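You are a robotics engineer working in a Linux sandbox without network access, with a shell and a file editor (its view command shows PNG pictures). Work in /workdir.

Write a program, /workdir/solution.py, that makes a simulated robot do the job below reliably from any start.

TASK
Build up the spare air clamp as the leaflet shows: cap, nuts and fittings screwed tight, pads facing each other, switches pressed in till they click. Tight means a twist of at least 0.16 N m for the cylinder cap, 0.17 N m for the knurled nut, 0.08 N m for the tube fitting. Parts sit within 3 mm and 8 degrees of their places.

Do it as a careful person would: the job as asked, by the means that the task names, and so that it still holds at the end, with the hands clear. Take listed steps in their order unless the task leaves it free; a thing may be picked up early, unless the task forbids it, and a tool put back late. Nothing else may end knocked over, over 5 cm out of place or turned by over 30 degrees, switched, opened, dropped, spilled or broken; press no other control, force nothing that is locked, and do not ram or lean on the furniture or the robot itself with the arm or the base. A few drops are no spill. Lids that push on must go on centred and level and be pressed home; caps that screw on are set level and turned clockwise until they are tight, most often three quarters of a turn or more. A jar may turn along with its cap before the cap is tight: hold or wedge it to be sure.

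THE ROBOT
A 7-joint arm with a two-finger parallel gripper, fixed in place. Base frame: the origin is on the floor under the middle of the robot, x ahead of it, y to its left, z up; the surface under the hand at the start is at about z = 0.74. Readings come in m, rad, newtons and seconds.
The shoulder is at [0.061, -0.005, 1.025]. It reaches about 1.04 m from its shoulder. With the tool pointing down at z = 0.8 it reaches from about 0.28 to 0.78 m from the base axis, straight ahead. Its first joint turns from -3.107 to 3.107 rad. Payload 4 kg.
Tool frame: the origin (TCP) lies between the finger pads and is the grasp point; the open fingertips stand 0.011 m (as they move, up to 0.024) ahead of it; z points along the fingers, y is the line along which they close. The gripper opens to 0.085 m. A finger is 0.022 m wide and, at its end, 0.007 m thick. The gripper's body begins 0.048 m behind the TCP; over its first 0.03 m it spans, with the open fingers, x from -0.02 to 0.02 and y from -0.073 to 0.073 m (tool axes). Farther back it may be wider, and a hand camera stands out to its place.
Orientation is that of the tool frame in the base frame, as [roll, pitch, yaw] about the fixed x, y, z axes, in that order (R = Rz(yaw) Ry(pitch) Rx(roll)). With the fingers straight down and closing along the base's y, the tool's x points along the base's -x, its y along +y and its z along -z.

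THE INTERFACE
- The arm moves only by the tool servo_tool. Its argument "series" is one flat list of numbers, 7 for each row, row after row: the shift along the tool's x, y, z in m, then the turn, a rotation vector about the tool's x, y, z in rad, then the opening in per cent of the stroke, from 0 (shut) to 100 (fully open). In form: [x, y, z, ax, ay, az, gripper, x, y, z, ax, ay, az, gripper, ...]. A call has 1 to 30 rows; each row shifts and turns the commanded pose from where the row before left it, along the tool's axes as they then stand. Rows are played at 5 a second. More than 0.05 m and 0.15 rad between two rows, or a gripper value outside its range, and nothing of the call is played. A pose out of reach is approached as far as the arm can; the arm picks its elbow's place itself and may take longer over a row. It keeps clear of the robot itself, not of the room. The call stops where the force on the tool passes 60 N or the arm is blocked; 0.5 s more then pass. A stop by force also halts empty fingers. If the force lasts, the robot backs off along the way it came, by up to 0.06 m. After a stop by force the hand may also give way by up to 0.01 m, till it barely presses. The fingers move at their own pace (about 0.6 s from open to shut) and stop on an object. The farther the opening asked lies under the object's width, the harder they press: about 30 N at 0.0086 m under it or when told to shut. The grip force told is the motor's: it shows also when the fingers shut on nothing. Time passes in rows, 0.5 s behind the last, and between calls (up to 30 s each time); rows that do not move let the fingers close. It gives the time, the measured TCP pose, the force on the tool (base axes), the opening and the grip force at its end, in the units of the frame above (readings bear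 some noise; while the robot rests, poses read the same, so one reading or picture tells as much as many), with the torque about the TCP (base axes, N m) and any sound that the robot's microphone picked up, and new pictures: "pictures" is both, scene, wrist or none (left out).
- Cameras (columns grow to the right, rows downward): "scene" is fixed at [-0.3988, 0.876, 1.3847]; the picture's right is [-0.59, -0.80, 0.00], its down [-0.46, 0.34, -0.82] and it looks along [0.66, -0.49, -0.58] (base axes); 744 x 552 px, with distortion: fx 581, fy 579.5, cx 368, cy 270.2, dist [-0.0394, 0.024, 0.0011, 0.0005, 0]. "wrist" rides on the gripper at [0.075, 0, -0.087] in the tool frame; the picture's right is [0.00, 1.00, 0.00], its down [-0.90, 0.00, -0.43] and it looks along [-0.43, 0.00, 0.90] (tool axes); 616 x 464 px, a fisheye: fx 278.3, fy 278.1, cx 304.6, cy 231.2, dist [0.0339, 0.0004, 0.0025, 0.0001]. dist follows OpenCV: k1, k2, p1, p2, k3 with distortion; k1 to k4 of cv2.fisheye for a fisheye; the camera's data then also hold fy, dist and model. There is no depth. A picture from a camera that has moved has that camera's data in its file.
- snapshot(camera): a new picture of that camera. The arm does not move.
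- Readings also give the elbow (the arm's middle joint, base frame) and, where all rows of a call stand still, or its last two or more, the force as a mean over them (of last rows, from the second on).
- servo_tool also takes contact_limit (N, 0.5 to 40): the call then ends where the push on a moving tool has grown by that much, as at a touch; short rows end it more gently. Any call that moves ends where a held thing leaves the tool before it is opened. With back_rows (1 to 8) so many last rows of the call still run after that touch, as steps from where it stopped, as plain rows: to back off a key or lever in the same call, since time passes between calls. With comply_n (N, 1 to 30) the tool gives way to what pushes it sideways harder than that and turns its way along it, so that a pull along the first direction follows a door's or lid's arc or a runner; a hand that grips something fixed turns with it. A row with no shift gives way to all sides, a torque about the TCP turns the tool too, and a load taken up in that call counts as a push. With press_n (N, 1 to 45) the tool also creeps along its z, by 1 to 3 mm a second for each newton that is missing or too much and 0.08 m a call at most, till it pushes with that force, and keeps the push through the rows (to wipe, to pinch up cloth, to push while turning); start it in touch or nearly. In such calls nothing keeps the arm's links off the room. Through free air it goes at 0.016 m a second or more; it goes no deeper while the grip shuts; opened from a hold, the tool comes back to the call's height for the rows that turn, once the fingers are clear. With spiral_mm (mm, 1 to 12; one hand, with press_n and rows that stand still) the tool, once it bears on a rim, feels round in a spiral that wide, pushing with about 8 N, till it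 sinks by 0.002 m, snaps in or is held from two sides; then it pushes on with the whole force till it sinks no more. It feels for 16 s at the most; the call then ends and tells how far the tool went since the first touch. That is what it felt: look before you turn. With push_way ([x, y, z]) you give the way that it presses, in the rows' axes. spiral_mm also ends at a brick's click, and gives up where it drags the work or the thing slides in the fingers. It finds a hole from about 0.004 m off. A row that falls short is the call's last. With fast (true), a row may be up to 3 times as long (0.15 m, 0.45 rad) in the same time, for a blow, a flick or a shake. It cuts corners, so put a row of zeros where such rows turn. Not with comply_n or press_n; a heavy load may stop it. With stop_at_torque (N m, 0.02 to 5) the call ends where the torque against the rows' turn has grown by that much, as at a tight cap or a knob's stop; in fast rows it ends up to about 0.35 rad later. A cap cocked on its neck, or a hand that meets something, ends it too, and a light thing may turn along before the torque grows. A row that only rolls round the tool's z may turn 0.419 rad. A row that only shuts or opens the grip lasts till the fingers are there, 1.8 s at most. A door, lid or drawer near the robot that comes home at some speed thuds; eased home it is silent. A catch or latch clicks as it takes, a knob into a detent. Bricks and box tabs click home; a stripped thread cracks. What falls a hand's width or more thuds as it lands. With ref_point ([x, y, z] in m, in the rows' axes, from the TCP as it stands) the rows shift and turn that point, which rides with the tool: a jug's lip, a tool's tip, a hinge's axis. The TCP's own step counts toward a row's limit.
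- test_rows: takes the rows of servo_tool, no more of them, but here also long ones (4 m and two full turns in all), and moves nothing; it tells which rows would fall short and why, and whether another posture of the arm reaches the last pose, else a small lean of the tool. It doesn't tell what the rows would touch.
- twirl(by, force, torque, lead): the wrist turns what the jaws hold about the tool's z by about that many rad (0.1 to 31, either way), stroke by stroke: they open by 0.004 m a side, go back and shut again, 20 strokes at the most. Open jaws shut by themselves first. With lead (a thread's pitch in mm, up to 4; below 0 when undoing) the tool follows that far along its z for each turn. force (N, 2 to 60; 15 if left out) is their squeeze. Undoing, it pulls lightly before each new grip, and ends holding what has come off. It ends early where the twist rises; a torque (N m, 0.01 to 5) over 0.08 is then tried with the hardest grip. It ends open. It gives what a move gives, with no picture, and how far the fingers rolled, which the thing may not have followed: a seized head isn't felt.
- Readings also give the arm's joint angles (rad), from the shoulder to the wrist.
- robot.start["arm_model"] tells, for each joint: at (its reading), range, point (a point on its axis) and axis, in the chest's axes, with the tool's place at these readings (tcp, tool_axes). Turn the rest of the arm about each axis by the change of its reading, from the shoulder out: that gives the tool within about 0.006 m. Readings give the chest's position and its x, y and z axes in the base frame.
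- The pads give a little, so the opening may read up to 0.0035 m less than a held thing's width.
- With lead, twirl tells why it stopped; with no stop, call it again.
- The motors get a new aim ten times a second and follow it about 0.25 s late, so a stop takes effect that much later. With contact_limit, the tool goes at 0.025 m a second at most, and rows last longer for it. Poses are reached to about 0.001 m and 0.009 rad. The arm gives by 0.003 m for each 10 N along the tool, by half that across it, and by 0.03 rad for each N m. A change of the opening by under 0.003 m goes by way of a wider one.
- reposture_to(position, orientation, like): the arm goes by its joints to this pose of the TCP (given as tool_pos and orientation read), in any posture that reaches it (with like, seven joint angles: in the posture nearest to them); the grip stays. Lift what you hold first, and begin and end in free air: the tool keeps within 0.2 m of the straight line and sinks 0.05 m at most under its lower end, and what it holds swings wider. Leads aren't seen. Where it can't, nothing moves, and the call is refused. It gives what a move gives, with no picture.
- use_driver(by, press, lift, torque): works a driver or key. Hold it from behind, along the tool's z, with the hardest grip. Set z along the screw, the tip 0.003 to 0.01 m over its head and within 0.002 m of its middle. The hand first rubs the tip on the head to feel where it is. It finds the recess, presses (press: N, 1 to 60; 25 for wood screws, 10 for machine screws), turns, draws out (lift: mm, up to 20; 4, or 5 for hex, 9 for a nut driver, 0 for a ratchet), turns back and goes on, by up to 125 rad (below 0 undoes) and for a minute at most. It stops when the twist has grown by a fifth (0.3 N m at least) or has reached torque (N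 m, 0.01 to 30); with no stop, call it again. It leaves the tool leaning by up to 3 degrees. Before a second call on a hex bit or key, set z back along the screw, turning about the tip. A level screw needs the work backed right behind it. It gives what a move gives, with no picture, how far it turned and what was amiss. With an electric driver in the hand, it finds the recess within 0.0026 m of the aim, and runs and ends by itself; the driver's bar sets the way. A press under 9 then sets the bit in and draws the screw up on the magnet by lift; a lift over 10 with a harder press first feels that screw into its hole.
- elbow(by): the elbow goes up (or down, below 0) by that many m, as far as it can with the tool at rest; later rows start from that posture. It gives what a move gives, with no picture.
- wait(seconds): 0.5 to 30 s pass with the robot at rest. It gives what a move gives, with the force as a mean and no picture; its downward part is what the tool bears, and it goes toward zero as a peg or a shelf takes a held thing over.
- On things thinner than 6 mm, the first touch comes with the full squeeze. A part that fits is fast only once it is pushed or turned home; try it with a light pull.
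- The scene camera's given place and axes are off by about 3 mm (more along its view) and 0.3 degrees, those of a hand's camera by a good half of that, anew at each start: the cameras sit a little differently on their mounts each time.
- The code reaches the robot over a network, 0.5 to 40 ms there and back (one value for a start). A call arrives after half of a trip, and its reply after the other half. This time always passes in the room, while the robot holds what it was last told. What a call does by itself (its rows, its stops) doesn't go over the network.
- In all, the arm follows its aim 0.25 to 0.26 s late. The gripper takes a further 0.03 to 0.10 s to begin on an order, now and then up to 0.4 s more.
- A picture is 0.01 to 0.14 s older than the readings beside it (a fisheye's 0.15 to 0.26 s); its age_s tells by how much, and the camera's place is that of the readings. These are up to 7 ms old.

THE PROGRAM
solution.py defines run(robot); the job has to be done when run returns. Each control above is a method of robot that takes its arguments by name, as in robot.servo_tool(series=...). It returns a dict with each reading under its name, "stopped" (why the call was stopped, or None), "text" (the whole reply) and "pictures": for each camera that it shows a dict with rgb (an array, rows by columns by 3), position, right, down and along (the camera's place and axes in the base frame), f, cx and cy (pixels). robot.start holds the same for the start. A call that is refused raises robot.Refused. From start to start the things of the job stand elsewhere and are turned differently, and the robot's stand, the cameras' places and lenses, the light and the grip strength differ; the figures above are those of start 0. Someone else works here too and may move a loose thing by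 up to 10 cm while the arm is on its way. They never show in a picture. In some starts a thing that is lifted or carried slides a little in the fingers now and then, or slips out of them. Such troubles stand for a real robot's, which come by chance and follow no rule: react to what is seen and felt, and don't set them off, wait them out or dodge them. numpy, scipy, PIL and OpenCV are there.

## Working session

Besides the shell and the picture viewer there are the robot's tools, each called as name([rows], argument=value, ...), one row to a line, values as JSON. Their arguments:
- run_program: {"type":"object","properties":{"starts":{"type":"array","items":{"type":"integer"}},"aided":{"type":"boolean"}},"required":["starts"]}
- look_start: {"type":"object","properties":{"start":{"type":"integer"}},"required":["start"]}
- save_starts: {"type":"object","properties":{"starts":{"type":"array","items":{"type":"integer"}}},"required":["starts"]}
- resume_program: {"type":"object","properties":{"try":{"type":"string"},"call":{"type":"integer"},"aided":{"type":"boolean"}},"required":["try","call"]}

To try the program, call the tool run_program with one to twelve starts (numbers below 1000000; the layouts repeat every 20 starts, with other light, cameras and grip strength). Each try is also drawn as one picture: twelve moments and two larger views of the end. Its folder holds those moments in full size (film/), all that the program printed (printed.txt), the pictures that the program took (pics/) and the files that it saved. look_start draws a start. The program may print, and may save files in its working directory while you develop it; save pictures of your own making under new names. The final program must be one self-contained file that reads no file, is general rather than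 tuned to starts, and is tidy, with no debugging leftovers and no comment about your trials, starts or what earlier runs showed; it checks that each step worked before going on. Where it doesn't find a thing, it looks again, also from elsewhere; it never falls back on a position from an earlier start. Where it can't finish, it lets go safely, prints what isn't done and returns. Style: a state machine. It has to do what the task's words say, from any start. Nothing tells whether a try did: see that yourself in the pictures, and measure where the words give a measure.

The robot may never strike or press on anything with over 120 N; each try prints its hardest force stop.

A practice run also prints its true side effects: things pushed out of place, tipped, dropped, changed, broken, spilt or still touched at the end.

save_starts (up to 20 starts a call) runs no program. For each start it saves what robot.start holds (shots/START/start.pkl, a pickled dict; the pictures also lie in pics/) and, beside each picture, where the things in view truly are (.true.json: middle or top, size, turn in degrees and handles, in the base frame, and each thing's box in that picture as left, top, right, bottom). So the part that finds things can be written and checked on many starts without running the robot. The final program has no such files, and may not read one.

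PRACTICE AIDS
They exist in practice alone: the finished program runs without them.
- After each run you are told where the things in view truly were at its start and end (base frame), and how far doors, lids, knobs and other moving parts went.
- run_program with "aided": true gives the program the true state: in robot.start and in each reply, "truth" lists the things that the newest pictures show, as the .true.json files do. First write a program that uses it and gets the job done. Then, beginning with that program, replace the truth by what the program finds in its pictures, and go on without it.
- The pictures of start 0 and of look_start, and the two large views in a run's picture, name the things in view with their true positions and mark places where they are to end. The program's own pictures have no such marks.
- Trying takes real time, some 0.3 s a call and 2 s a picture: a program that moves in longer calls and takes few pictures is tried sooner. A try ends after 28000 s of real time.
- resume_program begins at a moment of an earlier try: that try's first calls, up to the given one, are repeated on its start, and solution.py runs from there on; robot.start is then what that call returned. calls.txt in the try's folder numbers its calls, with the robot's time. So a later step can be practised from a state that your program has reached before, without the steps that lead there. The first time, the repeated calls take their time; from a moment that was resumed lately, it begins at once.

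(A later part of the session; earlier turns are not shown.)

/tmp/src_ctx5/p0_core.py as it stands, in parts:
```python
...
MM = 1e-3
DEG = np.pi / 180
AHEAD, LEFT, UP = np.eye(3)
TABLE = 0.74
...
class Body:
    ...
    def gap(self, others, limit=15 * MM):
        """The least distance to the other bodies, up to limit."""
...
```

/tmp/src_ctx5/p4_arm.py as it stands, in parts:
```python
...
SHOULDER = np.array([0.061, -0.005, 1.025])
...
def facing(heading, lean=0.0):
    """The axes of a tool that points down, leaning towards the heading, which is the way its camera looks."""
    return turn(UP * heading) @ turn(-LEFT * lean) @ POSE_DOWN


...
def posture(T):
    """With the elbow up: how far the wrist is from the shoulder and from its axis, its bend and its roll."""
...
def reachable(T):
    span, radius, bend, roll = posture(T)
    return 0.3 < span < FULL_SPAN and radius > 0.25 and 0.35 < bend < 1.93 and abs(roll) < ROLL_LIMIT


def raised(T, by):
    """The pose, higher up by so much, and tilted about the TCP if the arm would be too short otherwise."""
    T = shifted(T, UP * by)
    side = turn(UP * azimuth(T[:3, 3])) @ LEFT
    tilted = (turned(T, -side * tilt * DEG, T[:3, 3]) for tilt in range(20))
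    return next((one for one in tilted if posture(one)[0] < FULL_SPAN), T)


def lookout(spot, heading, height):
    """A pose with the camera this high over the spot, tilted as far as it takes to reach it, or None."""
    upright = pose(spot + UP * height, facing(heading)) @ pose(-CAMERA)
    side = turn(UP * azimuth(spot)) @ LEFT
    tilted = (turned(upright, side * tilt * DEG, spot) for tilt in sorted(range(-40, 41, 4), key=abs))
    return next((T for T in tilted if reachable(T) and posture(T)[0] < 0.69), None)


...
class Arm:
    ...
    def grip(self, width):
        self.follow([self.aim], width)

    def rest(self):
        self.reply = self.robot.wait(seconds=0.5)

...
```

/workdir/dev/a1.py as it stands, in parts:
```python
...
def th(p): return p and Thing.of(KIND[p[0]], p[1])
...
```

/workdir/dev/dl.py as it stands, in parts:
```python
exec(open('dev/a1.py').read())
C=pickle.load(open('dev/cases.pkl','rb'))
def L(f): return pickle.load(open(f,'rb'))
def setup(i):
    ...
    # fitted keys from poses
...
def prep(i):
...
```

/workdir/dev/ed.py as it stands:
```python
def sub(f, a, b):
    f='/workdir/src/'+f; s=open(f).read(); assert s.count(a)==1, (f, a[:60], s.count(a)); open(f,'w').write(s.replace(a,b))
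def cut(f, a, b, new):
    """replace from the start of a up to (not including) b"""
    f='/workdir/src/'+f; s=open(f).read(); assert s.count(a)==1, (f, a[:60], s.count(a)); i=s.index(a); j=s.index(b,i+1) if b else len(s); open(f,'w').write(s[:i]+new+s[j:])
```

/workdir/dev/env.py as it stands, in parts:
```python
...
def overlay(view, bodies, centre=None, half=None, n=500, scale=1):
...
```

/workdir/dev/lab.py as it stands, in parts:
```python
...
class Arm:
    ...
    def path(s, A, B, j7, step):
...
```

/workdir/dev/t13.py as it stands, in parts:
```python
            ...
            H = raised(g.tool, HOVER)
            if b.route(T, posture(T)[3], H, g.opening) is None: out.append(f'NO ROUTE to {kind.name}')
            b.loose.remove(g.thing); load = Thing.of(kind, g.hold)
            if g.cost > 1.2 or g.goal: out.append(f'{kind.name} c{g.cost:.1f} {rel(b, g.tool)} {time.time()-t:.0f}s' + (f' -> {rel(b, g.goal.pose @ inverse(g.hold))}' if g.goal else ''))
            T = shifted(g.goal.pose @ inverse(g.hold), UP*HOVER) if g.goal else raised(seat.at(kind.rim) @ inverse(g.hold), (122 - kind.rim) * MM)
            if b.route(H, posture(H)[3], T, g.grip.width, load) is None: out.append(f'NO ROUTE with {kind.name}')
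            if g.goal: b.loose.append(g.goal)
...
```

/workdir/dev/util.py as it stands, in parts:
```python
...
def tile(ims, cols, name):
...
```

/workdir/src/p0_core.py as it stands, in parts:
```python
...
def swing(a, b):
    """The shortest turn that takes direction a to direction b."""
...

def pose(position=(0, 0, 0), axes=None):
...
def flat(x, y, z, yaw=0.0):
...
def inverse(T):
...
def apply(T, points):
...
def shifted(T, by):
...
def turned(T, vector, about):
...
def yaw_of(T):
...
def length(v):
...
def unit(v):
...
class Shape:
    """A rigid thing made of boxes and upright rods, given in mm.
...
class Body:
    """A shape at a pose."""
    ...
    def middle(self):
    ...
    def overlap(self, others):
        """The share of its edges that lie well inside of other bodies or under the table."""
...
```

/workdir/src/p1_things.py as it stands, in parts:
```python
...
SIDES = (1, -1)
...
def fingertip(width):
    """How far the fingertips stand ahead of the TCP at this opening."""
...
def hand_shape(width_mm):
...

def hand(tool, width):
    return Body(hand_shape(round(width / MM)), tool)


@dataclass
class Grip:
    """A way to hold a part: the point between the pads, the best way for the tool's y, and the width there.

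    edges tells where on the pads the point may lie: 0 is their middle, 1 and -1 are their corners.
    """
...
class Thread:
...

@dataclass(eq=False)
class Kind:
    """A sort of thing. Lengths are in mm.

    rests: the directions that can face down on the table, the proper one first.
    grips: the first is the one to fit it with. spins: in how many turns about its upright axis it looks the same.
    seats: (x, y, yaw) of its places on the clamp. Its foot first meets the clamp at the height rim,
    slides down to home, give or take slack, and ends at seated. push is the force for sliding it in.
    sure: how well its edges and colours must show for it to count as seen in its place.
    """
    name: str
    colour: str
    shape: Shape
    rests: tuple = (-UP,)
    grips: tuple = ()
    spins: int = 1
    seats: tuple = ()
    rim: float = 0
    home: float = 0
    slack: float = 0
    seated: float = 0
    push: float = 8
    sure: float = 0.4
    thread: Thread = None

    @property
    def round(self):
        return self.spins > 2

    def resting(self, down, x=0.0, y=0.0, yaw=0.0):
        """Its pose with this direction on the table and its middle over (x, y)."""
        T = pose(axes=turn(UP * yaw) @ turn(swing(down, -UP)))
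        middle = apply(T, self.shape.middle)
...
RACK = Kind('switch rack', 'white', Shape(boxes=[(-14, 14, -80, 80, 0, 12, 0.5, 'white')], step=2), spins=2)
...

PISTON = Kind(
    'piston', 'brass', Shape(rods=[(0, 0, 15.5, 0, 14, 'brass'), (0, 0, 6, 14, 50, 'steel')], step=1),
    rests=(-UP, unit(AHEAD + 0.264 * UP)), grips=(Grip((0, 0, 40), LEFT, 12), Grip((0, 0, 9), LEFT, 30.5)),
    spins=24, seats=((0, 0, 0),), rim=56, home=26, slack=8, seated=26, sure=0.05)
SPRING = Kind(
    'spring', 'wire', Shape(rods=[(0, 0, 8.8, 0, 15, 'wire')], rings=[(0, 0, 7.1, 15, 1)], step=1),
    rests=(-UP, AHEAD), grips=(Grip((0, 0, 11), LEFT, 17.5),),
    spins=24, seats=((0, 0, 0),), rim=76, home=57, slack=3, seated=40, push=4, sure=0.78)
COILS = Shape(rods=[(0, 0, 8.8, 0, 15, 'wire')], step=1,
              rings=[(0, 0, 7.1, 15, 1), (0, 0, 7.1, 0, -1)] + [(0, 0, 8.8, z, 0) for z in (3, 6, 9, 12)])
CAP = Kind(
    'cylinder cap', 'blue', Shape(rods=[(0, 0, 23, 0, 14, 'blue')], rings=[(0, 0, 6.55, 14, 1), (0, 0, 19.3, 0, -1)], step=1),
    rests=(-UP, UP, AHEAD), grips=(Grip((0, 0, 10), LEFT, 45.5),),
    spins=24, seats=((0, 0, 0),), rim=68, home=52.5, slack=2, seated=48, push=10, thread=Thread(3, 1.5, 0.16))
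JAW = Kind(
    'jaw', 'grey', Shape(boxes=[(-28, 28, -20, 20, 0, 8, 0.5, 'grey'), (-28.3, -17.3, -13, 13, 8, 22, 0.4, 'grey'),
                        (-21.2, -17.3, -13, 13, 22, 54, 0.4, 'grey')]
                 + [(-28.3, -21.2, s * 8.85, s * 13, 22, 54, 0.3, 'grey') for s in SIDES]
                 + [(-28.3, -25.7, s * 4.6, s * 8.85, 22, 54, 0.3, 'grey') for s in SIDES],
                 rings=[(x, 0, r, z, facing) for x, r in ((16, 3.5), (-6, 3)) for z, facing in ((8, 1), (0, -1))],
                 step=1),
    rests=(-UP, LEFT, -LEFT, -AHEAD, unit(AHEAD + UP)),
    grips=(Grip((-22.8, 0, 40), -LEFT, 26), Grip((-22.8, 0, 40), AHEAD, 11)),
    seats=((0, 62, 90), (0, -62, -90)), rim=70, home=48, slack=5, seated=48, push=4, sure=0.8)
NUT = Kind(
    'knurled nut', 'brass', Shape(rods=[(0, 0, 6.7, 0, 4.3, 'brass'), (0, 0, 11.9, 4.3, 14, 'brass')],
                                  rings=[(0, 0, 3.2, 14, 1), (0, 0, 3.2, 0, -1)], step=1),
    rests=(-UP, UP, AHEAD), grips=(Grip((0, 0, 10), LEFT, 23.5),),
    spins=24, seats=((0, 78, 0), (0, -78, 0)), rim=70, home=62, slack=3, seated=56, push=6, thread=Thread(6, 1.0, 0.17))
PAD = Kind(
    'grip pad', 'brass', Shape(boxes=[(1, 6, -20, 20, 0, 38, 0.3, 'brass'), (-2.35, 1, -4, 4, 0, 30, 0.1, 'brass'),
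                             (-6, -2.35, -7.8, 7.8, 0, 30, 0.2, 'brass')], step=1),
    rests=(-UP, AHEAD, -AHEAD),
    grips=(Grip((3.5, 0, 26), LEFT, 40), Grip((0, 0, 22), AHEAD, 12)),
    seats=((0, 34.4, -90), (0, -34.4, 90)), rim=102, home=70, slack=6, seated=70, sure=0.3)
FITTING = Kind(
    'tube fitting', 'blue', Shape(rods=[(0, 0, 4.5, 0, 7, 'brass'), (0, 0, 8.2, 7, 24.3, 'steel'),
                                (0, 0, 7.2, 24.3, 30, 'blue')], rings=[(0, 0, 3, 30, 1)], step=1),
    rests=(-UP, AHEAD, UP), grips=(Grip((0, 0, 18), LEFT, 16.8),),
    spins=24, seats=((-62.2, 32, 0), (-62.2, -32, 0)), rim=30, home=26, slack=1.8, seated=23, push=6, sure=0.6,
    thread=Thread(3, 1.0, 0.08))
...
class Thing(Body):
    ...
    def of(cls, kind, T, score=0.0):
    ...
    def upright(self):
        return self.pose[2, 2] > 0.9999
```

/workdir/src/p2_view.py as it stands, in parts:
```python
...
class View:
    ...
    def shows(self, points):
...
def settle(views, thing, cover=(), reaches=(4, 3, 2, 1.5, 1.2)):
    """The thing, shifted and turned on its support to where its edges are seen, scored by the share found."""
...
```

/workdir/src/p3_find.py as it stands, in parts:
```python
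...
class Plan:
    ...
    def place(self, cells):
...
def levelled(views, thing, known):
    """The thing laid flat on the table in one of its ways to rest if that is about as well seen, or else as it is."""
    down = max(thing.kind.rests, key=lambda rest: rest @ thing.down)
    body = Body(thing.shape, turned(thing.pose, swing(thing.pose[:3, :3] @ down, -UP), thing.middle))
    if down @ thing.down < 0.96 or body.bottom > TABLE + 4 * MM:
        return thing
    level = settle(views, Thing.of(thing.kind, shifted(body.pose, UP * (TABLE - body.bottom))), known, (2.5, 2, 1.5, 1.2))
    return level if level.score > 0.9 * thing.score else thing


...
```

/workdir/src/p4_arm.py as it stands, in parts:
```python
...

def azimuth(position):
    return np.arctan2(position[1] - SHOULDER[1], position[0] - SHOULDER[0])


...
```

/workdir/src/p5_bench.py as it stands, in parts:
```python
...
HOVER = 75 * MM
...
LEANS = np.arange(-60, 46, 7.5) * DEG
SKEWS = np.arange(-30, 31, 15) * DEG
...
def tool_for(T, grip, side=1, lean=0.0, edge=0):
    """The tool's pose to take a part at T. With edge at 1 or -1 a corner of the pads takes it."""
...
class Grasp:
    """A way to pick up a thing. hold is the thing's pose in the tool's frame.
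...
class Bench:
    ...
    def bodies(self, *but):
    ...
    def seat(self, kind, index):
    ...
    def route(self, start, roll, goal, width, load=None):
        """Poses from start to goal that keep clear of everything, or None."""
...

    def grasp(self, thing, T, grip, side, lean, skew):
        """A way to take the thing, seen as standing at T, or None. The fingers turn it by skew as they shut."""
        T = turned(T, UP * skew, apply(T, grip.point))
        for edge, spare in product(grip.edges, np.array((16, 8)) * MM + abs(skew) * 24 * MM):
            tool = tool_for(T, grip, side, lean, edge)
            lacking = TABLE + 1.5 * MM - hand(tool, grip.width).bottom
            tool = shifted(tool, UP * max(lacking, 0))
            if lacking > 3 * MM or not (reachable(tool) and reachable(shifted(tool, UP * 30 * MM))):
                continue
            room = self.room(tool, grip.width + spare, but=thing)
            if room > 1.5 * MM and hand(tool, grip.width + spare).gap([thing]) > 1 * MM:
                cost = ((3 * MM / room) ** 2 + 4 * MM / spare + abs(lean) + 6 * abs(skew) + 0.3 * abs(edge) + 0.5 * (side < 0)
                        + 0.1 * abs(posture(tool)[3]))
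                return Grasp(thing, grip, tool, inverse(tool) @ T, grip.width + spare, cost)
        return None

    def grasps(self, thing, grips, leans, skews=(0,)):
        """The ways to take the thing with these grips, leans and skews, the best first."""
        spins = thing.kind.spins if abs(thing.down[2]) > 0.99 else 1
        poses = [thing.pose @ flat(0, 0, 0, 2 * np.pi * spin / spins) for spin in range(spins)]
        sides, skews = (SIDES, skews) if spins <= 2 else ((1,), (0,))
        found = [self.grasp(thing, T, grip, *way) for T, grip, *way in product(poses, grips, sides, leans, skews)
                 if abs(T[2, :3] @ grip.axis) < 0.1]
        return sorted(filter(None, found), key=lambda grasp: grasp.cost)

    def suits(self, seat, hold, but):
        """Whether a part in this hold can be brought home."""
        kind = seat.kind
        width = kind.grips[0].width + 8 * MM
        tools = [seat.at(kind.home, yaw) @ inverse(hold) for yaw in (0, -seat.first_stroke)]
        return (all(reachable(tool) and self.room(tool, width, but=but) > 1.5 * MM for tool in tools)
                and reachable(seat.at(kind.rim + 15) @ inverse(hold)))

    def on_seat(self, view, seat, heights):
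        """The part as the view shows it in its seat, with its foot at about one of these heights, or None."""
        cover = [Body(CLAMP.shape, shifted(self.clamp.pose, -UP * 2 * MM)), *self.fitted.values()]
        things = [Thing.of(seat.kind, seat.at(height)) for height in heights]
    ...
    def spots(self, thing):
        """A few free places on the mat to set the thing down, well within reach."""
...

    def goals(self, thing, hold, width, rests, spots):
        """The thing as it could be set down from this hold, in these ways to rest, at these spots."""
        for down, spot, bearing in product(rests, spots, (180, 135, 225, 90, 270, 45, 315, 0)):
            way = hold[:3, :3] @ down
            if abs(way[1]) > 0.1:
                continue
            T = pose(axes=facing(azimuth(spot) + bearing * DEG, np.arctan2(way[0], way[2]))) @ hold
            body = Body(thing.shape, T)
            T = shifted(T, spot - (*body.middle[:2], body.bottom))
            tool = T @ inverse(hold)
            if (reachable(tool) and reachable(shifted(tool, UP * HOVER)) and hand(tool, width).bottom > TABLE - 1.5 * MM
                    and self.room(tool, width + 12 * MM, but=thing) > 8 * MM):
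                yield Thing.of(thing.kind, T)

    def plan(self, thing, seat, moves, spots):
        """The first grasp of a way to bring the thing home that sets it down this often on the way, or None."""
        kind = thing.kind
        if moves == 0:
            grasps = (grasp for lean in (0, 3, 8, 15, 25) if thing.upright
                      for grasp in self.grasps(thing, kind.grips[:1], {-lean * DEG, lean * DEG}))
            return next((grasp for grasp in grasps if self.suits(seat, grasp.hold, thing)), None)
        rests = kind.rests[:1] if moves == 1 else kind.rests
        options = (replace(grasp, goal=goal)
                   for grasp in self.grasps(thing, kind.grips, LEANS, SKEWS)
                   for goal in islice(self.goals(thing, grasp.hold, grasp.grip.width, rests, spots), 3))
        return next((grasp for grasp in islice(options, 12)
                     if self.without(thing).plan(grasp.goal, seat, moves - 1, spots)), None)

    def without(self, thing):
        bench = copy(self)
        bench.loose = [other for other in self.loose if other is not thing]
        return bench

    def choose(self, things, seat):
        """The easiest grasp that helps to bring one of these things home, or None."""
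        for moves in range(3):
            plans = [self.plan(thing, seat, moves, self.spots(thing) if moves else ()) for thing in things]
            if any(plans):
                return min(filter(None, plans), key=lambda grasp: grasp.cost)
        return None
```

```bash
cd /workdir; cat dev/a1.py dev/env.py | head -90; cat > /tmp/c1.py <<'E'
exec(open('/workdir/dev/dl.py').read())
import os
out={}
for i,c in enumerate(C):
    d=L(c['files'][-1]); p=apply(inverse(d['clamp']),c['t']['centre'])*1000
    out.setdefault(c['kind'],[]).append(f"{i}:{c['t']['tilt']:.0f}@{p[0]:.0f},{p[1]:.0f},{p[2]:.0f}"+('' if os.path.exists(f'/workdir/dev/fit{i}.pkl') else '!'))
for k,v in out.items(): print(k,' '.join(v))
E
python3 /tmp/c1.py
```

```text
exec(open('/workdir/dev/env.py').read())
KIND = {k.name: k for k in (*PARTS, RACK)}
def runsnaps(run): return [(f, pickle.load(open(f, 'rb'))) for f in sorted(glob.glob(f'/workdir/runs/{run}snap*.pkl' if run[-1] == '/' else f'/workdir/runs/{run}*/snap*.pkl'))]
def th(p): return p and Thing.of(KIND[p[0]], p[1])
def vw(d): return View(d, d['tool'] @ d['camera'], hand(d['tool'], d['opening']))
def bench_from(d):
    b = Bench(Thing.of(CLAMP, d['clamp'])); b.leaflet = d['leaflet'] is not None and Body(LEAFLET, d['leaflet']) or None; b.mat = d['mat']
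    b.loose = [th(p) for p in d['loose']]; keys = [(k, i) for k in PARTS for i in range(len(k.seats))]; b.fitted = {k: th(p) for k, p in zip(keys, d['fitted'])}
    return b
def truth_near(d, kind, p):
    c = [t for t in d['truth'] or [] if NAMES.get(t['name']) is kind and 'centre' in t]
    return min(c, key=lambda t: length(np.array(t['centre']) - p), default=None)
def tag(f): return f.split('/')[-2][:3] + '.' + f.split('/')[-2].split('start')[1] + '.' + f[-6:-4]
import glob, json, pickle, time, sys
exec('\n'.join(open(f).read() for f in sorted(glob.glob('/workdir/src/p*.py'))))
sys.path.insert(0, '/workdir/dev')
from util import load, tile, virt
np.set_printoptions(precision=2, suppress=True, linewidth=200)
NAMES = {'brass piston': PISTON, 'piston spring': SPRING, 'cylinder cap': CAP, 'clamp jaw': JAW, 'knurled nut': NUT, 'grip pad': PAD, 'tube fitting': FITTING, 'reed switch': SWITCH}
def start(n): return pickle.load(open(f'/workdir/shots/{n}/start.pkl', 'rb'))
def truth(n):
    out = []
    for c in ('scene', 'wrist'):
        for t in json.load(open(f'/workdir/shots/{n}/pics/000_{c}.true.json'))['things']:
            if not any(t['name'] == o['name'] and t.get('centre') == o.get('centre') for o in out): out.append(t)
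    return out
def overlay(view, bodies, centre=None, half=None, n=500, scale=1):
    im = np.clip(view.rgb[..., ::-1], 0, 255).astype(np.uint8).copy()
    if centre is None:
        im = cv2.resize(im, None, fx=scale, fy=scale, interpolation=cv2.INTER_CUBIC)
        pr = lambda P: (view.project(P) + 0.5) * scale - 0.5
    else:
        c = np.array(centre, float); z = unit(c - view.eye); x = view.place[:3, 0]; x = unit(x - z * (x @ z)); y = np.cross(z, x); D = length(c - view.eye)
        u, v = np.meshgrid(np.linspace(-half, half, n), np.linspace(-half, half, n))
        uv = view.project(c + u[..., None] * x + v[..., None] * y).astype(np.float32)
        im = cv2.remap(im, uv[..., 0], uv[..., 1], cv2.INTER_CUBIC)
        def pr(P):
            d = P - view.eye; return (np.stack([d @ x, d @ y], -1) * (D / (d @ z))[:, None] / half + 1) * (n - 1) / 2
    for b in bodies:
        pts, _, tr = b.shape.outline(apply(inverse(b.pose), view.eye))
        for p in pr(apply(b.pose, pts[tr > 0])):
            if np.abs(p).max() < 5000: cv2.circle(im, (int(round(p[0])), int(round(p[1]))), 0, (255, 0, 255), -1)
    return im
def snaps(n):
    return load(f'01[78]_start{n}/') if False else [pickle.load(open(f, 'rb')) for f in sorted(glob.glob(f'/workdir/runs/01[78]_start{n}/snap*.pkl'))]
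def tool_of(r): return pose(r['tool_pos'], Rotation.from_euler('xyz', r['orientation']).as_matrix())
def camera0(n): s = start(n); return inverse(tool_of(s)) @ place_of(s['pictures']['wrist'])
def view_of(d, camera=None): return View(d, place_of(d) if camera is None else d['tool'] @ camera, hand(d['tool'], d['opening']))
piston 0:0@-101,45,25 3:0@-162,-195,25! 4:84@-16,7,62 13:106@118,202,12 24:82@-18,-0,62 33:0@-101,71,25! 46:106@112,17,12! 47:0@112,10,25! 60:0@-27,28,73 66:106@-109,-7,12! 75:0@-131,117,25!
knurled nut 1:0@100,-81,7 19:180@86,-34,7 40:90@158,-53,12 41:0@112,-267,7! 53:180@-146,131,7! 54:180@-17,85,63 55:0@-101,-133,7! 82:180@-97,5,7! 83:180@-19,-61,63
grip pad 2:0@54,116,19 20:0@-28,-133,19! 42:90@-283,-31,-734! 56:90@-267,167,-734! 84:90@99,-243,6 85:90@26,-288,6
spring 5:0@21,69,55 14:0@-98,40,7 25:0@11,91,55 34:90@68,-76,9 35:90@70,-73,9 48:0@-42,99,15 61:0@0,4,33! 67:40@147,37,12 76:90@70,167,9 77:90@-40,-239,9
cylinder cap 6:40@10,-10,68 15:0@-4,-213,7! 16:0@11,-146,7! 26:11@-21,34,59 36:49@-0,0,73 49:0@87,73,7! 62:169@132,20,11 68:0@15,128,7! 78:0@-101,152,7!
jaw 7:21@17,38,83! 8:0@120,96,27! 9:90@122,158,28! 17:90@-86,141,28 18:74@-122,-4,34 27:0@-64,88,35 28:134@109,26,7 37:25@-14,44,84 38:0@77,135,27! 39:142@-102,57,11 50:0@9,180,27! 51:6@132,-13,30 52:8@105,-23,29 63:0@4,272,27! 64:0@88,115,27! 65:134@-69,221,7 69:11@74,189,33 70:0@79,235,27! 79:99@-54,154,17 80:0@-114,303,27! 81:90@-117,142,28!
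tube fitting 10:90@-68,-161,9 11:90@-54,-22,39 21:66@-95,24,11 29:90@-55,42,38! 30:90@-114,-97,9 43:90@-33,-149,9! 44:90@-65,-33,39 57:90@-416,108,-686! 58:90@-11,-204,9! 71:91@-67,16,38 72:90@-127,-152,9 86:90@-2,-119,8! 87:90@-134,-93,9
reed switch 12:90@-106,-96,3 22:90@46,27,43 23:90@46,-199,3 31:90@-13,-22,52 32:0@-78,-84,24 45:90@141,-29,3 59:90@79,81,3 73:90@90,64,4 74:90@43,-24,43 88:90@67,7,3
```

```bash
cd /workdir; cp -r src /tmp/src_ctx6; cat > /tmp/e1.py <<'E'
exec(open('/workdir/dev/ed.py').read())
sub('p1_things.py', '''def hand(tool, width):
    return Body(hand_shape(round(width / MM)), tool)
''', '''def hand(tool, width):
    return Body(hand_shape(round(width / MM)), tool)


def headroom(tool, width):
    """How far the hand is over the table. All of it but the fingers counts as lower than it is."""
    corners = hand_shape(round(width / MM)).corners
    return (apply(tool, corners)[:, 2] - 8 * MM * (corners[:, 2] < -30 * MM)).min() - TABLE
''')
sub('p1_things.py', '''    sure: how well its edges and colours must show for it to count as seen in its place.
''', '''    sure: how well its edges and colours must show for it to count as seen in its place.
    slant: how many degrees off level it may be let go.
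''')
sub('p1_things.py', '''    sure: float = 0.4
''', '''    sure: float = 0.4
    slant: float = 0
''')
cut('p1_things.py', "PISTON = Kind(", "@dataclass(eq=False)\nclass Thing", '''PISTON = Kind(
    'piston', 'brass', Shape(rods=[(0, 0, 15.5, 0, 14, 'brass'), (0, 0, 6, 14, 50, 'steel')], step=1),
    rests=(-UP, unit(AHEAD + 0.264 * UP)),
    grips=(Grip((0, 0, 40), LEFT, 12), Grip((0, 0, 9), LEFT, 30.5), Grip((0, 0, 28), LEFT, 12), Grip((0, 0, 25), UP, 50)),
    spins=24, seats=((0, 0, 0),), rim=56, home=26, slack=8, seated=26, sure=0.05, slant=15)
SPRING = Kind(
    'spring', 'wire', Shape(rods=[(0, 0, 8.8, 0, 15, 'wire')], rings=[(0, 0, 7.1, 15, 1)], step=1),
    rests=(-UP, AHEAD), grips=(Grip((0, 0, 11), LEFT, 17.5), Grip((0, 0, 7.5), UP, 15)),
    spins=24, seats=((0, 0, 0),), rim=76, home=57, slack=3, seated=40, push=4, sure=0.78)
COILS = Shape(rods=[(0, 0, 8.8, 0, 15, 'wire')], step=1,
              rings=[(0, 0, 7.1, 15, 1), (0, 0, 7.1, 0, -1)] + [(0, 0, 8.8, z, 0) for z in (3, 6, 9, 12)])
CAP = Kind(
    'cylinder cap', 'blue',
    Shape(rods=[(0, 0, 23, 0, 14, 'blue')], rings=[(0, 0, 6.55, 14, 1), (0, 0, 19.3, 0, -1)], step=1),
    rests=(-UP, UP, AHEAD), grips=(Grip((0, 0, 10), LEFT, 45.5), Grip((0, 0, 7), LEFT, 45.5), Grip((0, 0, 7), UP, 14)),
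    spins=24, seats=((0, 0, 0),), rim=68, home=52.5, slack=2, seated=48, push=10, thread=Thread(3, 1.5, 0.16))
JAW = Kind(
    'jaw', 'grey',
    Shape(boxes=[(-28, 28, -20, 20, 0, 8, 0.5, 'grey'), (-28.3, -17.3, -13, 13, 8, 22, 0.4, 'grey'),
                 (-21.2, -17.3, -13, 13, 22, 54, 0.4, 'grey')]
          + [(-28.3, -21.2, s * 8.85, s * 13, 22, 54, 0.3, 'grey') for s in SIDES]
          + [(-28.3, -25.7, s * 4.6, s * 8.85, 22, 54, 0.3, 'grey') for s in SIDES],
          rings=[(x, 0, r, z, facing) for x, r in ((16, 3.5), (-6, 3)) for z, facing in ((8, 1), (0, -1))], step=1),
    rests=(-UP, LEFT, -LEFT, -AHEAD, unit(AHEAD + UP)),
    grips=(Grip((-22.8, 0, 40), -LEFT, 26), Grip((-22.8, 0, 40), AHEAD, 11), Grip((-22.8, 0, 28), LEFT, 26),
           Grip((-10, 0, 5), LEFT, 40), Grip((8, 0, 4), UP, 8)),
    seats=((0, 62, 90), (0, -62, -90)), rim=70, home=48, slack=5, seated=48, push=4, sure=0.8, slant=35)
NUT = Kind(
    'knurled nut', 'brass',
    Shape(rods=[(0, 0, 6.7, 0, 4.3, 'brass'), (0, 0, 11.9, 4.3, 14, 'brass')],
          rings=[(0, 0, 3.2, 14, 1), (0, 0, 3.2, 0, -1)], step=1),
    rests=(-UP, UP, AHEAD), grips=(Grip((0, 0, 10), LEFT, 23.5), Grip((0, 0, 7), LEFT, 23.5), Grip((0, 0, 7), UP, 14)),
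    spins=24, seats=((0, 78, 0), (0, -78, 0)), rim=70, home=62, slack=3, seated=56, push=6, thread=Thread(6, 1.0, 0.17))
PAD = Kind(
    'grip pad', 'brass',
    Shape(boxes=[(1, 6, -20, 20, 0, 38, 0.3, 'brass'), (-2.35, 1, -4, 4, 0, 30, 0.1, 'brass'),
                 (-6, -2.35, -7.8, 7.8, 0, 30, 0.2, 'brass')], step=1),
    rests=(-UP, AHEAD, -AHEAD),
    grips=(Grip((3.5, 0, 26), LEFT, 40), Grip((0, 0, 22), AHEAD, 12), Grip((2.5, 0, 22), LEFT, 40), Grip((2.5, 0, 19), UP, 38)),
    seats=((0, 34.4, -90), (0, -34.4, 90)), rim=102, home=70, slack=6, seated=70, sure=0.3)
FITTING = Kind(
    'tube fitting', 'blue',
    Shape(rods=[(0, 0, 4.5, 0, 7, 'brass'), (0, 0, 8.2, 7, 24.3, 'steel'), (0, 0, 7.2, 24.3, 30, 'blue')],
          rings=[(0, 0, 3, 30, 1)], step=1),
    rests=(-UP, AHEAD, UP), grips=(Grip((0, 0, 18), LEFT, 16.8), Grip((0, 0, 15), UP, 30)),
    spins=24, seats=((-62.2, 32, 0), (-62.2, -32, 0)), rim=30, home=26, slack=1.8, seated=23, push=6, sure=0.6,
    thread=Thread(3, 1.0, 0.08))
SWITCH = Kind(
    'reed switch', 'black',
    Shape(boxes=[(-3.4, 3.4, -4.45, 4.45, 0, 32.2, 0.2, 'black'), (-2.15, 2.15, -3.2, 3.2, 32.2, 33, 0, 'red')], step=1),
    rests=(-UP, AHEAD, LEFT),
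    grips=(Grip((0, 0, 28.5), -LEFT, 9, (-1,)), Grip((0, 0, 22), AHEAD, 7), Grip((0, 0, 22), LEFT, 9),
           Grip((0, 0, 16.5), UP, 33, (0, 1, -1, 1.4, -1.4))),
    spins=2, seats=((38.8, 19, 0), (38.8, -19, 0)), rim=40, home=26, slack=1, seated=26, sure=0.25)
PARTS = (PISTON, SPRING, CAP, JAW, NUT, PAD, FITTING, SWITCH)


''')
sub('p1_things.py', '''        return self.pose[2, 2] > 0.9999
''', '''        return self.pose[2, 2] > 0.9999

    @property
    def settled(self):
        """The thing, tipped over its lowest corner into the nearest of its ways to rest."""
        down = max(self.kind.rests, key=lambda rest: rest @ self.down)
        corners = apply(self.pose, self.shape.corners)
        tipped = turned(self.pose, swing(self.pose[:3, :3] @ down, -UP), corners[corners[:, 2].argmin()])
        return Thing.of(self.kind, shifted(tipped, UP * (TABLE - Body(self.shape, tipped).bottom)), self.score)
''')
cut('p3_find.py', "    down = max(thing.kind.rests, key=lambda rest: rest @ thing.down)", "    return level if", '''    if thing.settled.down @ thing.down < 0.96 or thing.settled.middle[2] < thing.middle[2] - 4 * MM:
        return thing
    level = settle(views, thing.settled, known, (2.5, 2, 1.5, 1.2))
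''')
cut('p5_bench.py', "    def grasp(self, thing, T, grip, side, lean, skew):", "    def suits(", '''    def grasp(self, thing, T, grip, side, lean, skew):
        """A way to take the thing, seen as standing at T, or None. The fingers turn it by skew as they shut."""
        T = turned(T, UP * skew, apply(T, grip.point))
        lifts = (0,) if thing.upright else np.array((0, 2, 4, 6)) * MM
        tools = []
        for edge, lift in product(grip.edges, lifts):
            tool = tool_for(T, grip, side, lean, edge)
            tool = shifted(tool, UP * max(lift, 1.5 * MM - headroom(tool, grip.width)))
            x, _, z = apply(inverse(tool) @ T, grip.point)
            depth = min(11 * MM - abs(x), fingertip(grip.width) - z)
            if depth > 0.4 * MM and reachable(tool) and reachable(shifted(tool, UP * 30 * MM)):
                tools.append((0.3 * abs(edge) + max(0, 1.5 - depth / (2 * MM)), tool))
        for (cost, tool), spare in product(sorted(tools, key=lambda pair: pair[0]), np.array((16, 8)) * MM + abs(skew) * 24 * MM):
            room = self.room(tool, grip.width + spare, but=thing)
            if (room > 1.5 * MM and hand(tool, grip.width + spare).gap([thing]) > 1 * MM
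                    and (thing.upright or self.room(tool, grip.width, but=thing) > 0.5 * MM)):
                cost += ((3 * MM / room) ** 2 + 4 * MM / spare + abs(lean) + 6 * abs(skew) + 0.5 * (side < 0)
                         + 0.1 * abs(posture(tool)[3]) + 3 * abs(tool[2, 1]))
                return Grasp(thing, grip, tool, inverse(tool) @ T, grip.width + spare, cost)
        return None

    def grasps(self, thing, grips, leans, skews=(0,)):
        """The ways to take the thing with these grips, leans and skews, the best first."""
        kind = thing.kind
        if abs(thing.down[2]) > 0.8:
            spins = 2 * np.pi * np.arange(kind.spins) / kind.spins
        else:
            spins = np.array((0, -30, 30) if kind.round else (0,)) * DEG
        sides = (1,) if kind.round and len(spins) == kind.spins else SIDES
        found = [self.grasp(thing, T, grip, *way)
                 for T, grip, *way in product([thing.pose @ flat(0, 0, 0, spin) for spin in spins], grips, sides, leans,
                                              skews if thing.upright and not kind.round else (0,))
                 if abs(T[2, :3] @ grip.axis) < 0.6]
        return sorted(filter(None, found), key=lambda grasp: grasp.cost)

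''')
cut('p5_bench.py', "    def goals(self, thing", "    def without(", '''    def goals(self, thing, hold, width, rests, spots):
        """The thing as it could be let go from this hold, to rest in these ways at these spots."""
        slant = thing.kind.slant * DEG
        for down in rests:
            way = hold[:3, :3] @ down
            lean = np.arctan2(way[0], way[2])
            lean -= np.clip(lean - np.clip(lean, -50 * DEG, 40 * DEG), -slant, slant)
            for spot, bearing in product(spots if abs(way[1]) < 0.1 else (), (180, 135, 225, 90, 270, 45, 315, 0)):
                T = pose(axes=facing(azimuth(spot) + bearing * DEG, lean)) @ hold
                body = Body(thing.shape, T)
                T = shifted(T, spot - (*body.middle[:2], body.bottom))
                tool = T @ inverse(hold)
                if headroom(tool, width) < -1.5 * MM:
                    break
                if (reachable(tool) and reachable(shifted(tool, UP * HOVER))
                        and self.room(tool, width + 12 * MM, but=thing) > 8 * MM):
                    yield Thing.of(thing.kind, T)

    def plan(self, thing, seat, moves, spots):
        """The first grasp of a way to bring the thing home that sets it down this often on the way, or None."""
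        kind = thing.kind
        if moves == 0:
            grasps = (grasp for lean in (0, 3, 8, 15, 25) if thing.upright
                      for grasp in self.grasps(thing, kind.grips[:1], {-lean * DEG, lean * DEG}))
            return next((grasp for grasp in grasps if self.suits(seat, grasp.hold, thing)), None)
        rests = [down for down in kind.rests if down[2] < (-0.9, 0.8, 2)[moves - 1]]
        options = (replace(grasp, goal=goal, cost=grasp.cost + 2 * lean_of(goal.pose @ inverse(grasp.hold)) ** 2)
                   for grasp in self.grasps(thing, kind.grips, LEANS, SKEWS)
                   for goal in islice(self.goals(thing, grasp.hold, grasp.grip.width, rests, spots), 4))
        return next((grasp for grasp in sorted(islice(options, 200), key=lambda grasp: grasp.cost)[:12]
                     if self.without(thing).plan(grasp.goal.settled, seat, moves - 1, spots)), None)

''')
sub('p5_bench.py', "for moves in range(3):", "for moves in range(4):")
sub('p4_arm.py', '''def azimuth(position):''', '''def lean_of(T):
    return np.arccos(np.clip(-T[2, 2], -1, 1))


def azimuth(position):''')
E
python3 /tmp/e1.py && cat > dev/p1.py <<'E'
# planner coverage on the drop cases
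exec(open('/workdir/dev/dl.py').read())
import os
def desc(b,g):
    L=lambda T: round(np.arctan2(-T[2,0],-T[2,2])/DEG)
    x,_,z=apply(g.hold,g.grip.point); gi=[k is g.grip for k in g.thing.kind.grips].index(True)
    return f"g{gi} l{L(g.tool)} r{np.arcsin(g.tool[2,1])/DEG:.0f} d{min(11-abs(x)*1000,(fingertip(g.grip.width)-z)*1000):.1f} c{g.cost:.1f}"+(f" >l{L(g.goal.pose@inverse(g.hold))} t{np.arccos(np.clip(g.goal.pose[2,2],-1,1))/DEG:.0f}" if g.goal else '')
def chain(b,thing,seat):
    out=[]; T=lookout(b.clamp.middle*(1,1,0)+UP*TABLE,yaw_of(b.clamp.pose)+np.pi,0.22)
    for _ in range(5):
        g=b.choose([thing],seat)
        if g is None: return out+['NO PLAN']
        out.append(desc(b,g)); H=raised(g.tool,HOVER)
        if b.route(T,posture(T)[3],H,g.opening) is None: out.append('NO ROUTE to')
        b.loose.remove(thing)
        if not g.goal: return out
        T=raised(g.goal.pose@inverse(g.hold),HOVER)
        if b.route(H,posture(H)[3],T,g.grip.width,Thing.of(thing.kind,g.hold)) is None: out.append('NO ROUTE with')
        thing=g.goal.settled; b.loose.append(thing)
    return out+['LOOP']
if sys.argv[1:2]==['cases']:
  for i in eval(sys.argv[2]):
    if not os.path.exists(f'/workdir/dev/fit{i}.pkl'): continue
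    c,views,b,kind=setup(i); thing=th(L(f'/workdir/dev/fit{i}.pkl'))
    b.loose=[x for x in b.loose if x.kind is RACK or (length(x.middle-thing.middle)>0.02 and x.overlap([b.clamp])<0.05)]+[thing]
    idx=int((kind,0) in b.fitted and len(kind.seats)>1); t=time.time()
    if kind is PAD and (JAW,idx) not in b.fitted: b.fitted[JAW,idx]=Thing.of(JAW,b.seat(JAW,idx).pose)
    o=chain(b,thing,b.seat(kind,idx)); print(i,kind.name[-7:],f"{c['t']['tilt']:.0f}",f'{time.time()-t:.0f}s',' | '.join(o),flush=True)
E
(timeout 560 python3 dev/p1.py cases "range(0,89,2)" > /tmp/o1 2>&1 & timeout 560 python3 dev/p1.py cases "range(1,89,2)" > /tmp/o2 2>&1; wait); cat /tmp/o1 /tmp/o2 | sort -k2,2 -k1,1n
```

```text
12  switch 90 1s NO PLAN
22  switch 90 20s g0 l0 r-1 d4.5 c2.6 >l-2 t90 | g2 l30 r0 d0.8 c4.9 >l-60 t0 | g0 l0 r0 d4.5 c0.7
23  switch 90 1s g2 l38 r0 d1.0 c4.4 >l-52 t0 | g0 l0 r0 d4.5 c0.7
31  switch 90 9s g3 l0 r-1 d1.9 c2.1 >l2 t90 | g1 l45 r0 d2.1 c3.1 >l-45 t0 | g0 l0 r0 d4.5 c0.6
32  switch 0 3s g1 l0 r-1 d6.0 c0.5 >l-1 t0 | g0 l0 r0 d4.5 c0.7
45  switch 90 3s g2 l-7 r-0 d1.4 c2.3 >l-7 t90 | g2 l30 r-0 d0.8 c4.9 >l-60 t0 | g0 l0 r0 d4.5 c0.7
59  switch 90 10s g2 l0 r0 d1.9 c2.7 >l0 t90 | g2 l38 r0 d1.0 c4.4 >l-52 t0 | g0 l0 r0 d4.5 c0.7
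73  switch 90 6s g1 l0 r0 d3.0 c0.3 >l0 t90 | g1 l38 r0 d1.8 c3.5 >l-52 t0 | g0 l0 r0 d4.5 c0.6
74  switch 90 20s g3 l0 r-2 d0.5 c5.3 >l-3 t90 | g2 l-60 r0 d0.7 c3.3 >l30 t0 | g0 l0 r0 d4.5 c0.6
88  switch 90 8s NO PLAN
6 der cap 40 2s g0 l-15 r0 d6.0 c1.2 >l26 t0 | g0 l0 r-0 d6.0 c0.3
26 der cap 11 17s g0 l0 r9 d6.0 c0.9 >l-9 t0 | g0 l0 r0 d6.0 c0.3
36 der cap 49 5s g0 l-37 r0 d6.0 c1.3 >l13 t0 | g0 l0 r-0 d6.0 c0.3
62 der cap 169 124s g1 l15 r8 d2.6 c3.8 >l7 t180 | g1 l-60 r0 d2.5 c2.4 >l30 t90 | g0 l-52 r30 d2.8 c3.9 >l38 t0 | g0 l0 r0 d6.0 c0.3
10 fitting 90 3s g0 l30 r0 d2.5 c6.7 >l-60 t0 | g0 l0 r0 d6.0 c0.3
11 fitting 90 21s g0 l0 r0 d6.0 c1.2 >l-6 t90 | g0 l30 r0 d2.5 c3.9 >l-60 t0 | g0 l0 r-0 d6.0 c0.3
21 fitting 66 10s g0 l7 r0 d2.5 c5.2 >l-59 t0 | g0 l0 r0 d6.0 c0.3
30 fitting 90 18s g0 l0 r0 d6.0 c0.4 >l0 t90 | g0 l38 r0 d4.5 c3.4 >l-52 t0 | g0 l0 r0 d6.0 c0.3
44 fitting 90 13s g0 l-45 r0 d3.1 c4.6 >l46 t0 | g0 l0 r-0 d6.0 c0.3
71 fitting 91 13s g0 l38 r0 d2.8 c4.3 >l-52 t0 | g0 l0 r0 d6.0 c0.3
72 fitting 90 7s g0 l45 r0 d4.6 c3.7 >l-58 t0 | g0 l0 r0 d6.0 c0.3
87 fitting 90 22s g1 l0 r-9 d4.5 c1.4 >l0 t90 | g0 l45 r0 d4.5 c3.1 >l-45 t0 | g0 l0 r-0 d6.0 c0.3
17 jaw 90 2s g3 l-15 r0 d6.0 c2.0 >l40 t35 | g0 l0 r-0 d6.0 c0.4
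18 jaw 74 6s g0 l0 r-0 d4.0 c2.0 >l40 t32 | g0 l0 r-0 d6.0 c0.4
27 jaw 0 0s g0 l0 r0 d6.0 c2.2
28 jaw 134 3s g2 l-38 r0 d6.0 c3.8 >l63 t35 | g0 l0 r0 d6.0 c0.5
37 jaw 25 17s g3 l-8 r-6 d6.0 c1.0 >l13 t135 | g0 l38 r0 d4.5 c3.6 >l-63 t35 | g0 l0 r0 d6.0 c0.5
39 jaw 142 17s g3 l23 r0 d0.5 c3.5 >l23 t135 | g0 l38 r0 d4.5 c3.6 >l-62 t35 | g0 l0 r0 d6.0 c0.5
51 jaw 6 1s g0 l0 r-0 d6.0 c0.7 >l-6 t0 | g0 l0 r0 d6.0 c0.3
52 jaw 8 4s g1 l0 r-0 d6.0 c0.7 >l8 t0 | g0 l0 r0 d6.0 c0.5
65 jaw 134 4s g2 l-52 r0 d6.0 c2.8 >l47 t35 | g0 l0 r0 d6.0 c0.5
69 jaw 11 3s g1 l0 r10 d6.0 c0.9 >l3 t0 | g0 l0 r0 d6.0 c0.5
79 jaw 99 1s g1 l15 r-1 d6.0 c2.3 >l-50 t34 | g0 l0 r0 d6.0 c0.5
1 led nut 0 1s g0 l0 r0 d6.0 c0.3
19 led nut 180 66s g1 l-60 r0 d2.5 c3.8 >l30 t90 | g0 l-52 r0 d4.8 c2.4 >l38 t0 | g0 l0 r0 d6.0 c0.3
40 led nut 90 20s g2 l-7 r0 d4.5 c2.2 >l-7 t90 | g0 l-60 r0 d4.9 c2.2 >l30 t0 | g0 l0 r0 d6.0 c0.3
54 led nut 180 119s g1 l-52 r-0 d4.8 c2.7 >l38 t90 | g0 l-52 r0 d4.8 c2.9 >l37 t0 | g0 l0 r0 d6.0 c0.3
83 led nut 180 248s g1 l-7 r-1 d2.5 c1.9 >l-8 t180 | g1 l-60 r0 d2.5 c2.4 >l30 t90 | g0 l-60 r0 d4.9 c2.1 >l30 t0 | g0 l0 r-0 d6.0 c0.3
0 piston 0 1s g0 l0 r0 d6.0 c0.3
4 piston 84 13s g0 l-60 r0 d3.0 c2.1 >l25 t0 | g0 l0 r0 d6.0 c0.3
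13 piston 106 19s g1 l-7 r-0 d6.0 c1.0 >l-7 t105 | g1 l30 r0 d6.0 c3.6 >l-60 t15 | g0 l0 r0 d6.0 c0.3
24 piston 82 15s g0 l-22 r0 d6.0 c2.0 >l43 t15 | g0 l0 r0 d6.0 c0.3
60 piston 0 0s g0 l0 r-0 d6.0 c0.3
2 rip pad 0 1s g0 l8 r0 d4.5 c2.6
84 rip pad 90 6s g0 l0 r0 d6.0 c0.3 >l0 t90 | g0 l23 r0 d4.4 c3.5 >l-68 t0 | g0 l0 r0 d6.0 c0.4
85 rip pad 90 1s g0 l22 r1 d5.5 c3.4 >l-66 t0 | g0 l0 r0 d6.0 c0.4
5 spring 0 12s g0 l0 r4 d4.5 c1.2 >l-1 t0 | g0 l0 r0 d6.0 c0.3
14 spring 0 31s NO PLAN
25 spring 0 15s g0 l0 r-4 d6.0 c0.9 >l4 t0 | g0 l0 r0 d6.0 c0.3
34 spring 90 22s g0 l0 r0 d4.5 c1.3 >l0 t90 | g0 l-45 r0 d2.7 c3.0 >l45 t0 | g0 l0 r-0 d6.0 c0.3
35 spring 90 19s g0 l15 r0 d2.6 c5.2 >l15 t90 | g0 l38 r0 d2.7 c3.3 >l-52 t0 | g0 l0 r0 d6.0 c0.3
48 spring 0 20s g0 l0 r-3 d6.0 c1.0 >l3 t0 | g0 l0 r-0 d6.0 c0.3
67 spring 40 4s g0 l-30 r0 d6.0 c1.2 >l14 t0 | g0 l0 r0 d6.0 c0.3
76 spring 90 0s g0 l-15 r-0 d6.0 c0.6
77 spring 90 3s g0 l38 r0 d2.7 c3.3 >l-52 t0 | g0 l0 r0 d6.0 c0.3
```

```bash
cd /workdir; cat > /tmp/e2.py <<'E'
exec(open('/workdir/dev/ed.py').read())
cut('p3_find.py', "    if thing.settled.down @", "    return level if", '''    level = thing.settled
    if level.down @ thing.down < 0.96 or level.middle[2] < thing.middle[2] - 4 * MM:
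        return thing
    level.pose[:2, 3] += (thing.middle - level.middle)[:2]
    level = settle(views, level, known, (2.5, 2, 1.5, 1.2))
''')
E
python3 /tmp/e2.py; cat > /tmp/q1.py <<'E'
import sys; sys.argv=['x']
exec(open('/workdir/dev/p1.py').read())
ims=[]
for i in (12,88,14):
    c,views,b,kind=setup(i); thing=th(L(f'/workdir/dev/fit{i}.pkl'))
    b.loose=[x for x in b.loose if x.kind is RACK or (length(x.middle-thing.middle)>0.02 and x.overlap([b.clamp])<0.05)]+[thing]
    print(i,apply(inverse(b.clamp.pose),thing.middle)*1000,thing.down,[(getattr(getattr(o,'kind',0),'name','leaf'),round(thing.gap([o],0.1)*1000)) for o in b.bodies(thing) if thing.gap([o],0.1)<0.06], 'axis',inverse(b.clamp.pose)[:3,:3]@thing.pose[:3,2], 'r',length((thing.middle-SHOULDER)[:2]))
    G=b.grasps(thing,kind.grips,LEANS); print(len(G),[desc(b,g) for g in G[:4]], len(b.spots(thing)))
    vs=sorted(views,key=lambda v:length(v.eye-thing.middle)-v.shows(thing.middle[None])[0])[:2]
    for v in vs: ims.append(overlay(v,[thing],thing.middle,0.09,300))
tile(ims,6,'a')
E
python3 /tmp/q1.py
```

```text
12 [-105.58  -95.86    4.02] [ 0.98 -0.19  0.1 ] [('clamp body', 7), ('tube fitting', 59), ('switch rack', 23), ('reed switch', 35)] axis [-0.96 -0.27 -0.1 ] r 0.5420444241841513
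0 [] 4
88 [67.47  7.22  3.4 ] [ 1. -0. -0.] [('clamp body', 4), ('piston', 50), ('cylinder cap', 57), ('jaw', 58)] axis [-0.31  0.95  0.  ] r 0.7033688083036455
0 [] 4
14 [-97.9   39.73   7.5 ] [-0. -0. -1.] [('clamp body', 8), ('switch rack', 48), ('jaw', 3)] axis [-0.  0.  1.] r 0.4977859240146904
0 [] 4
```

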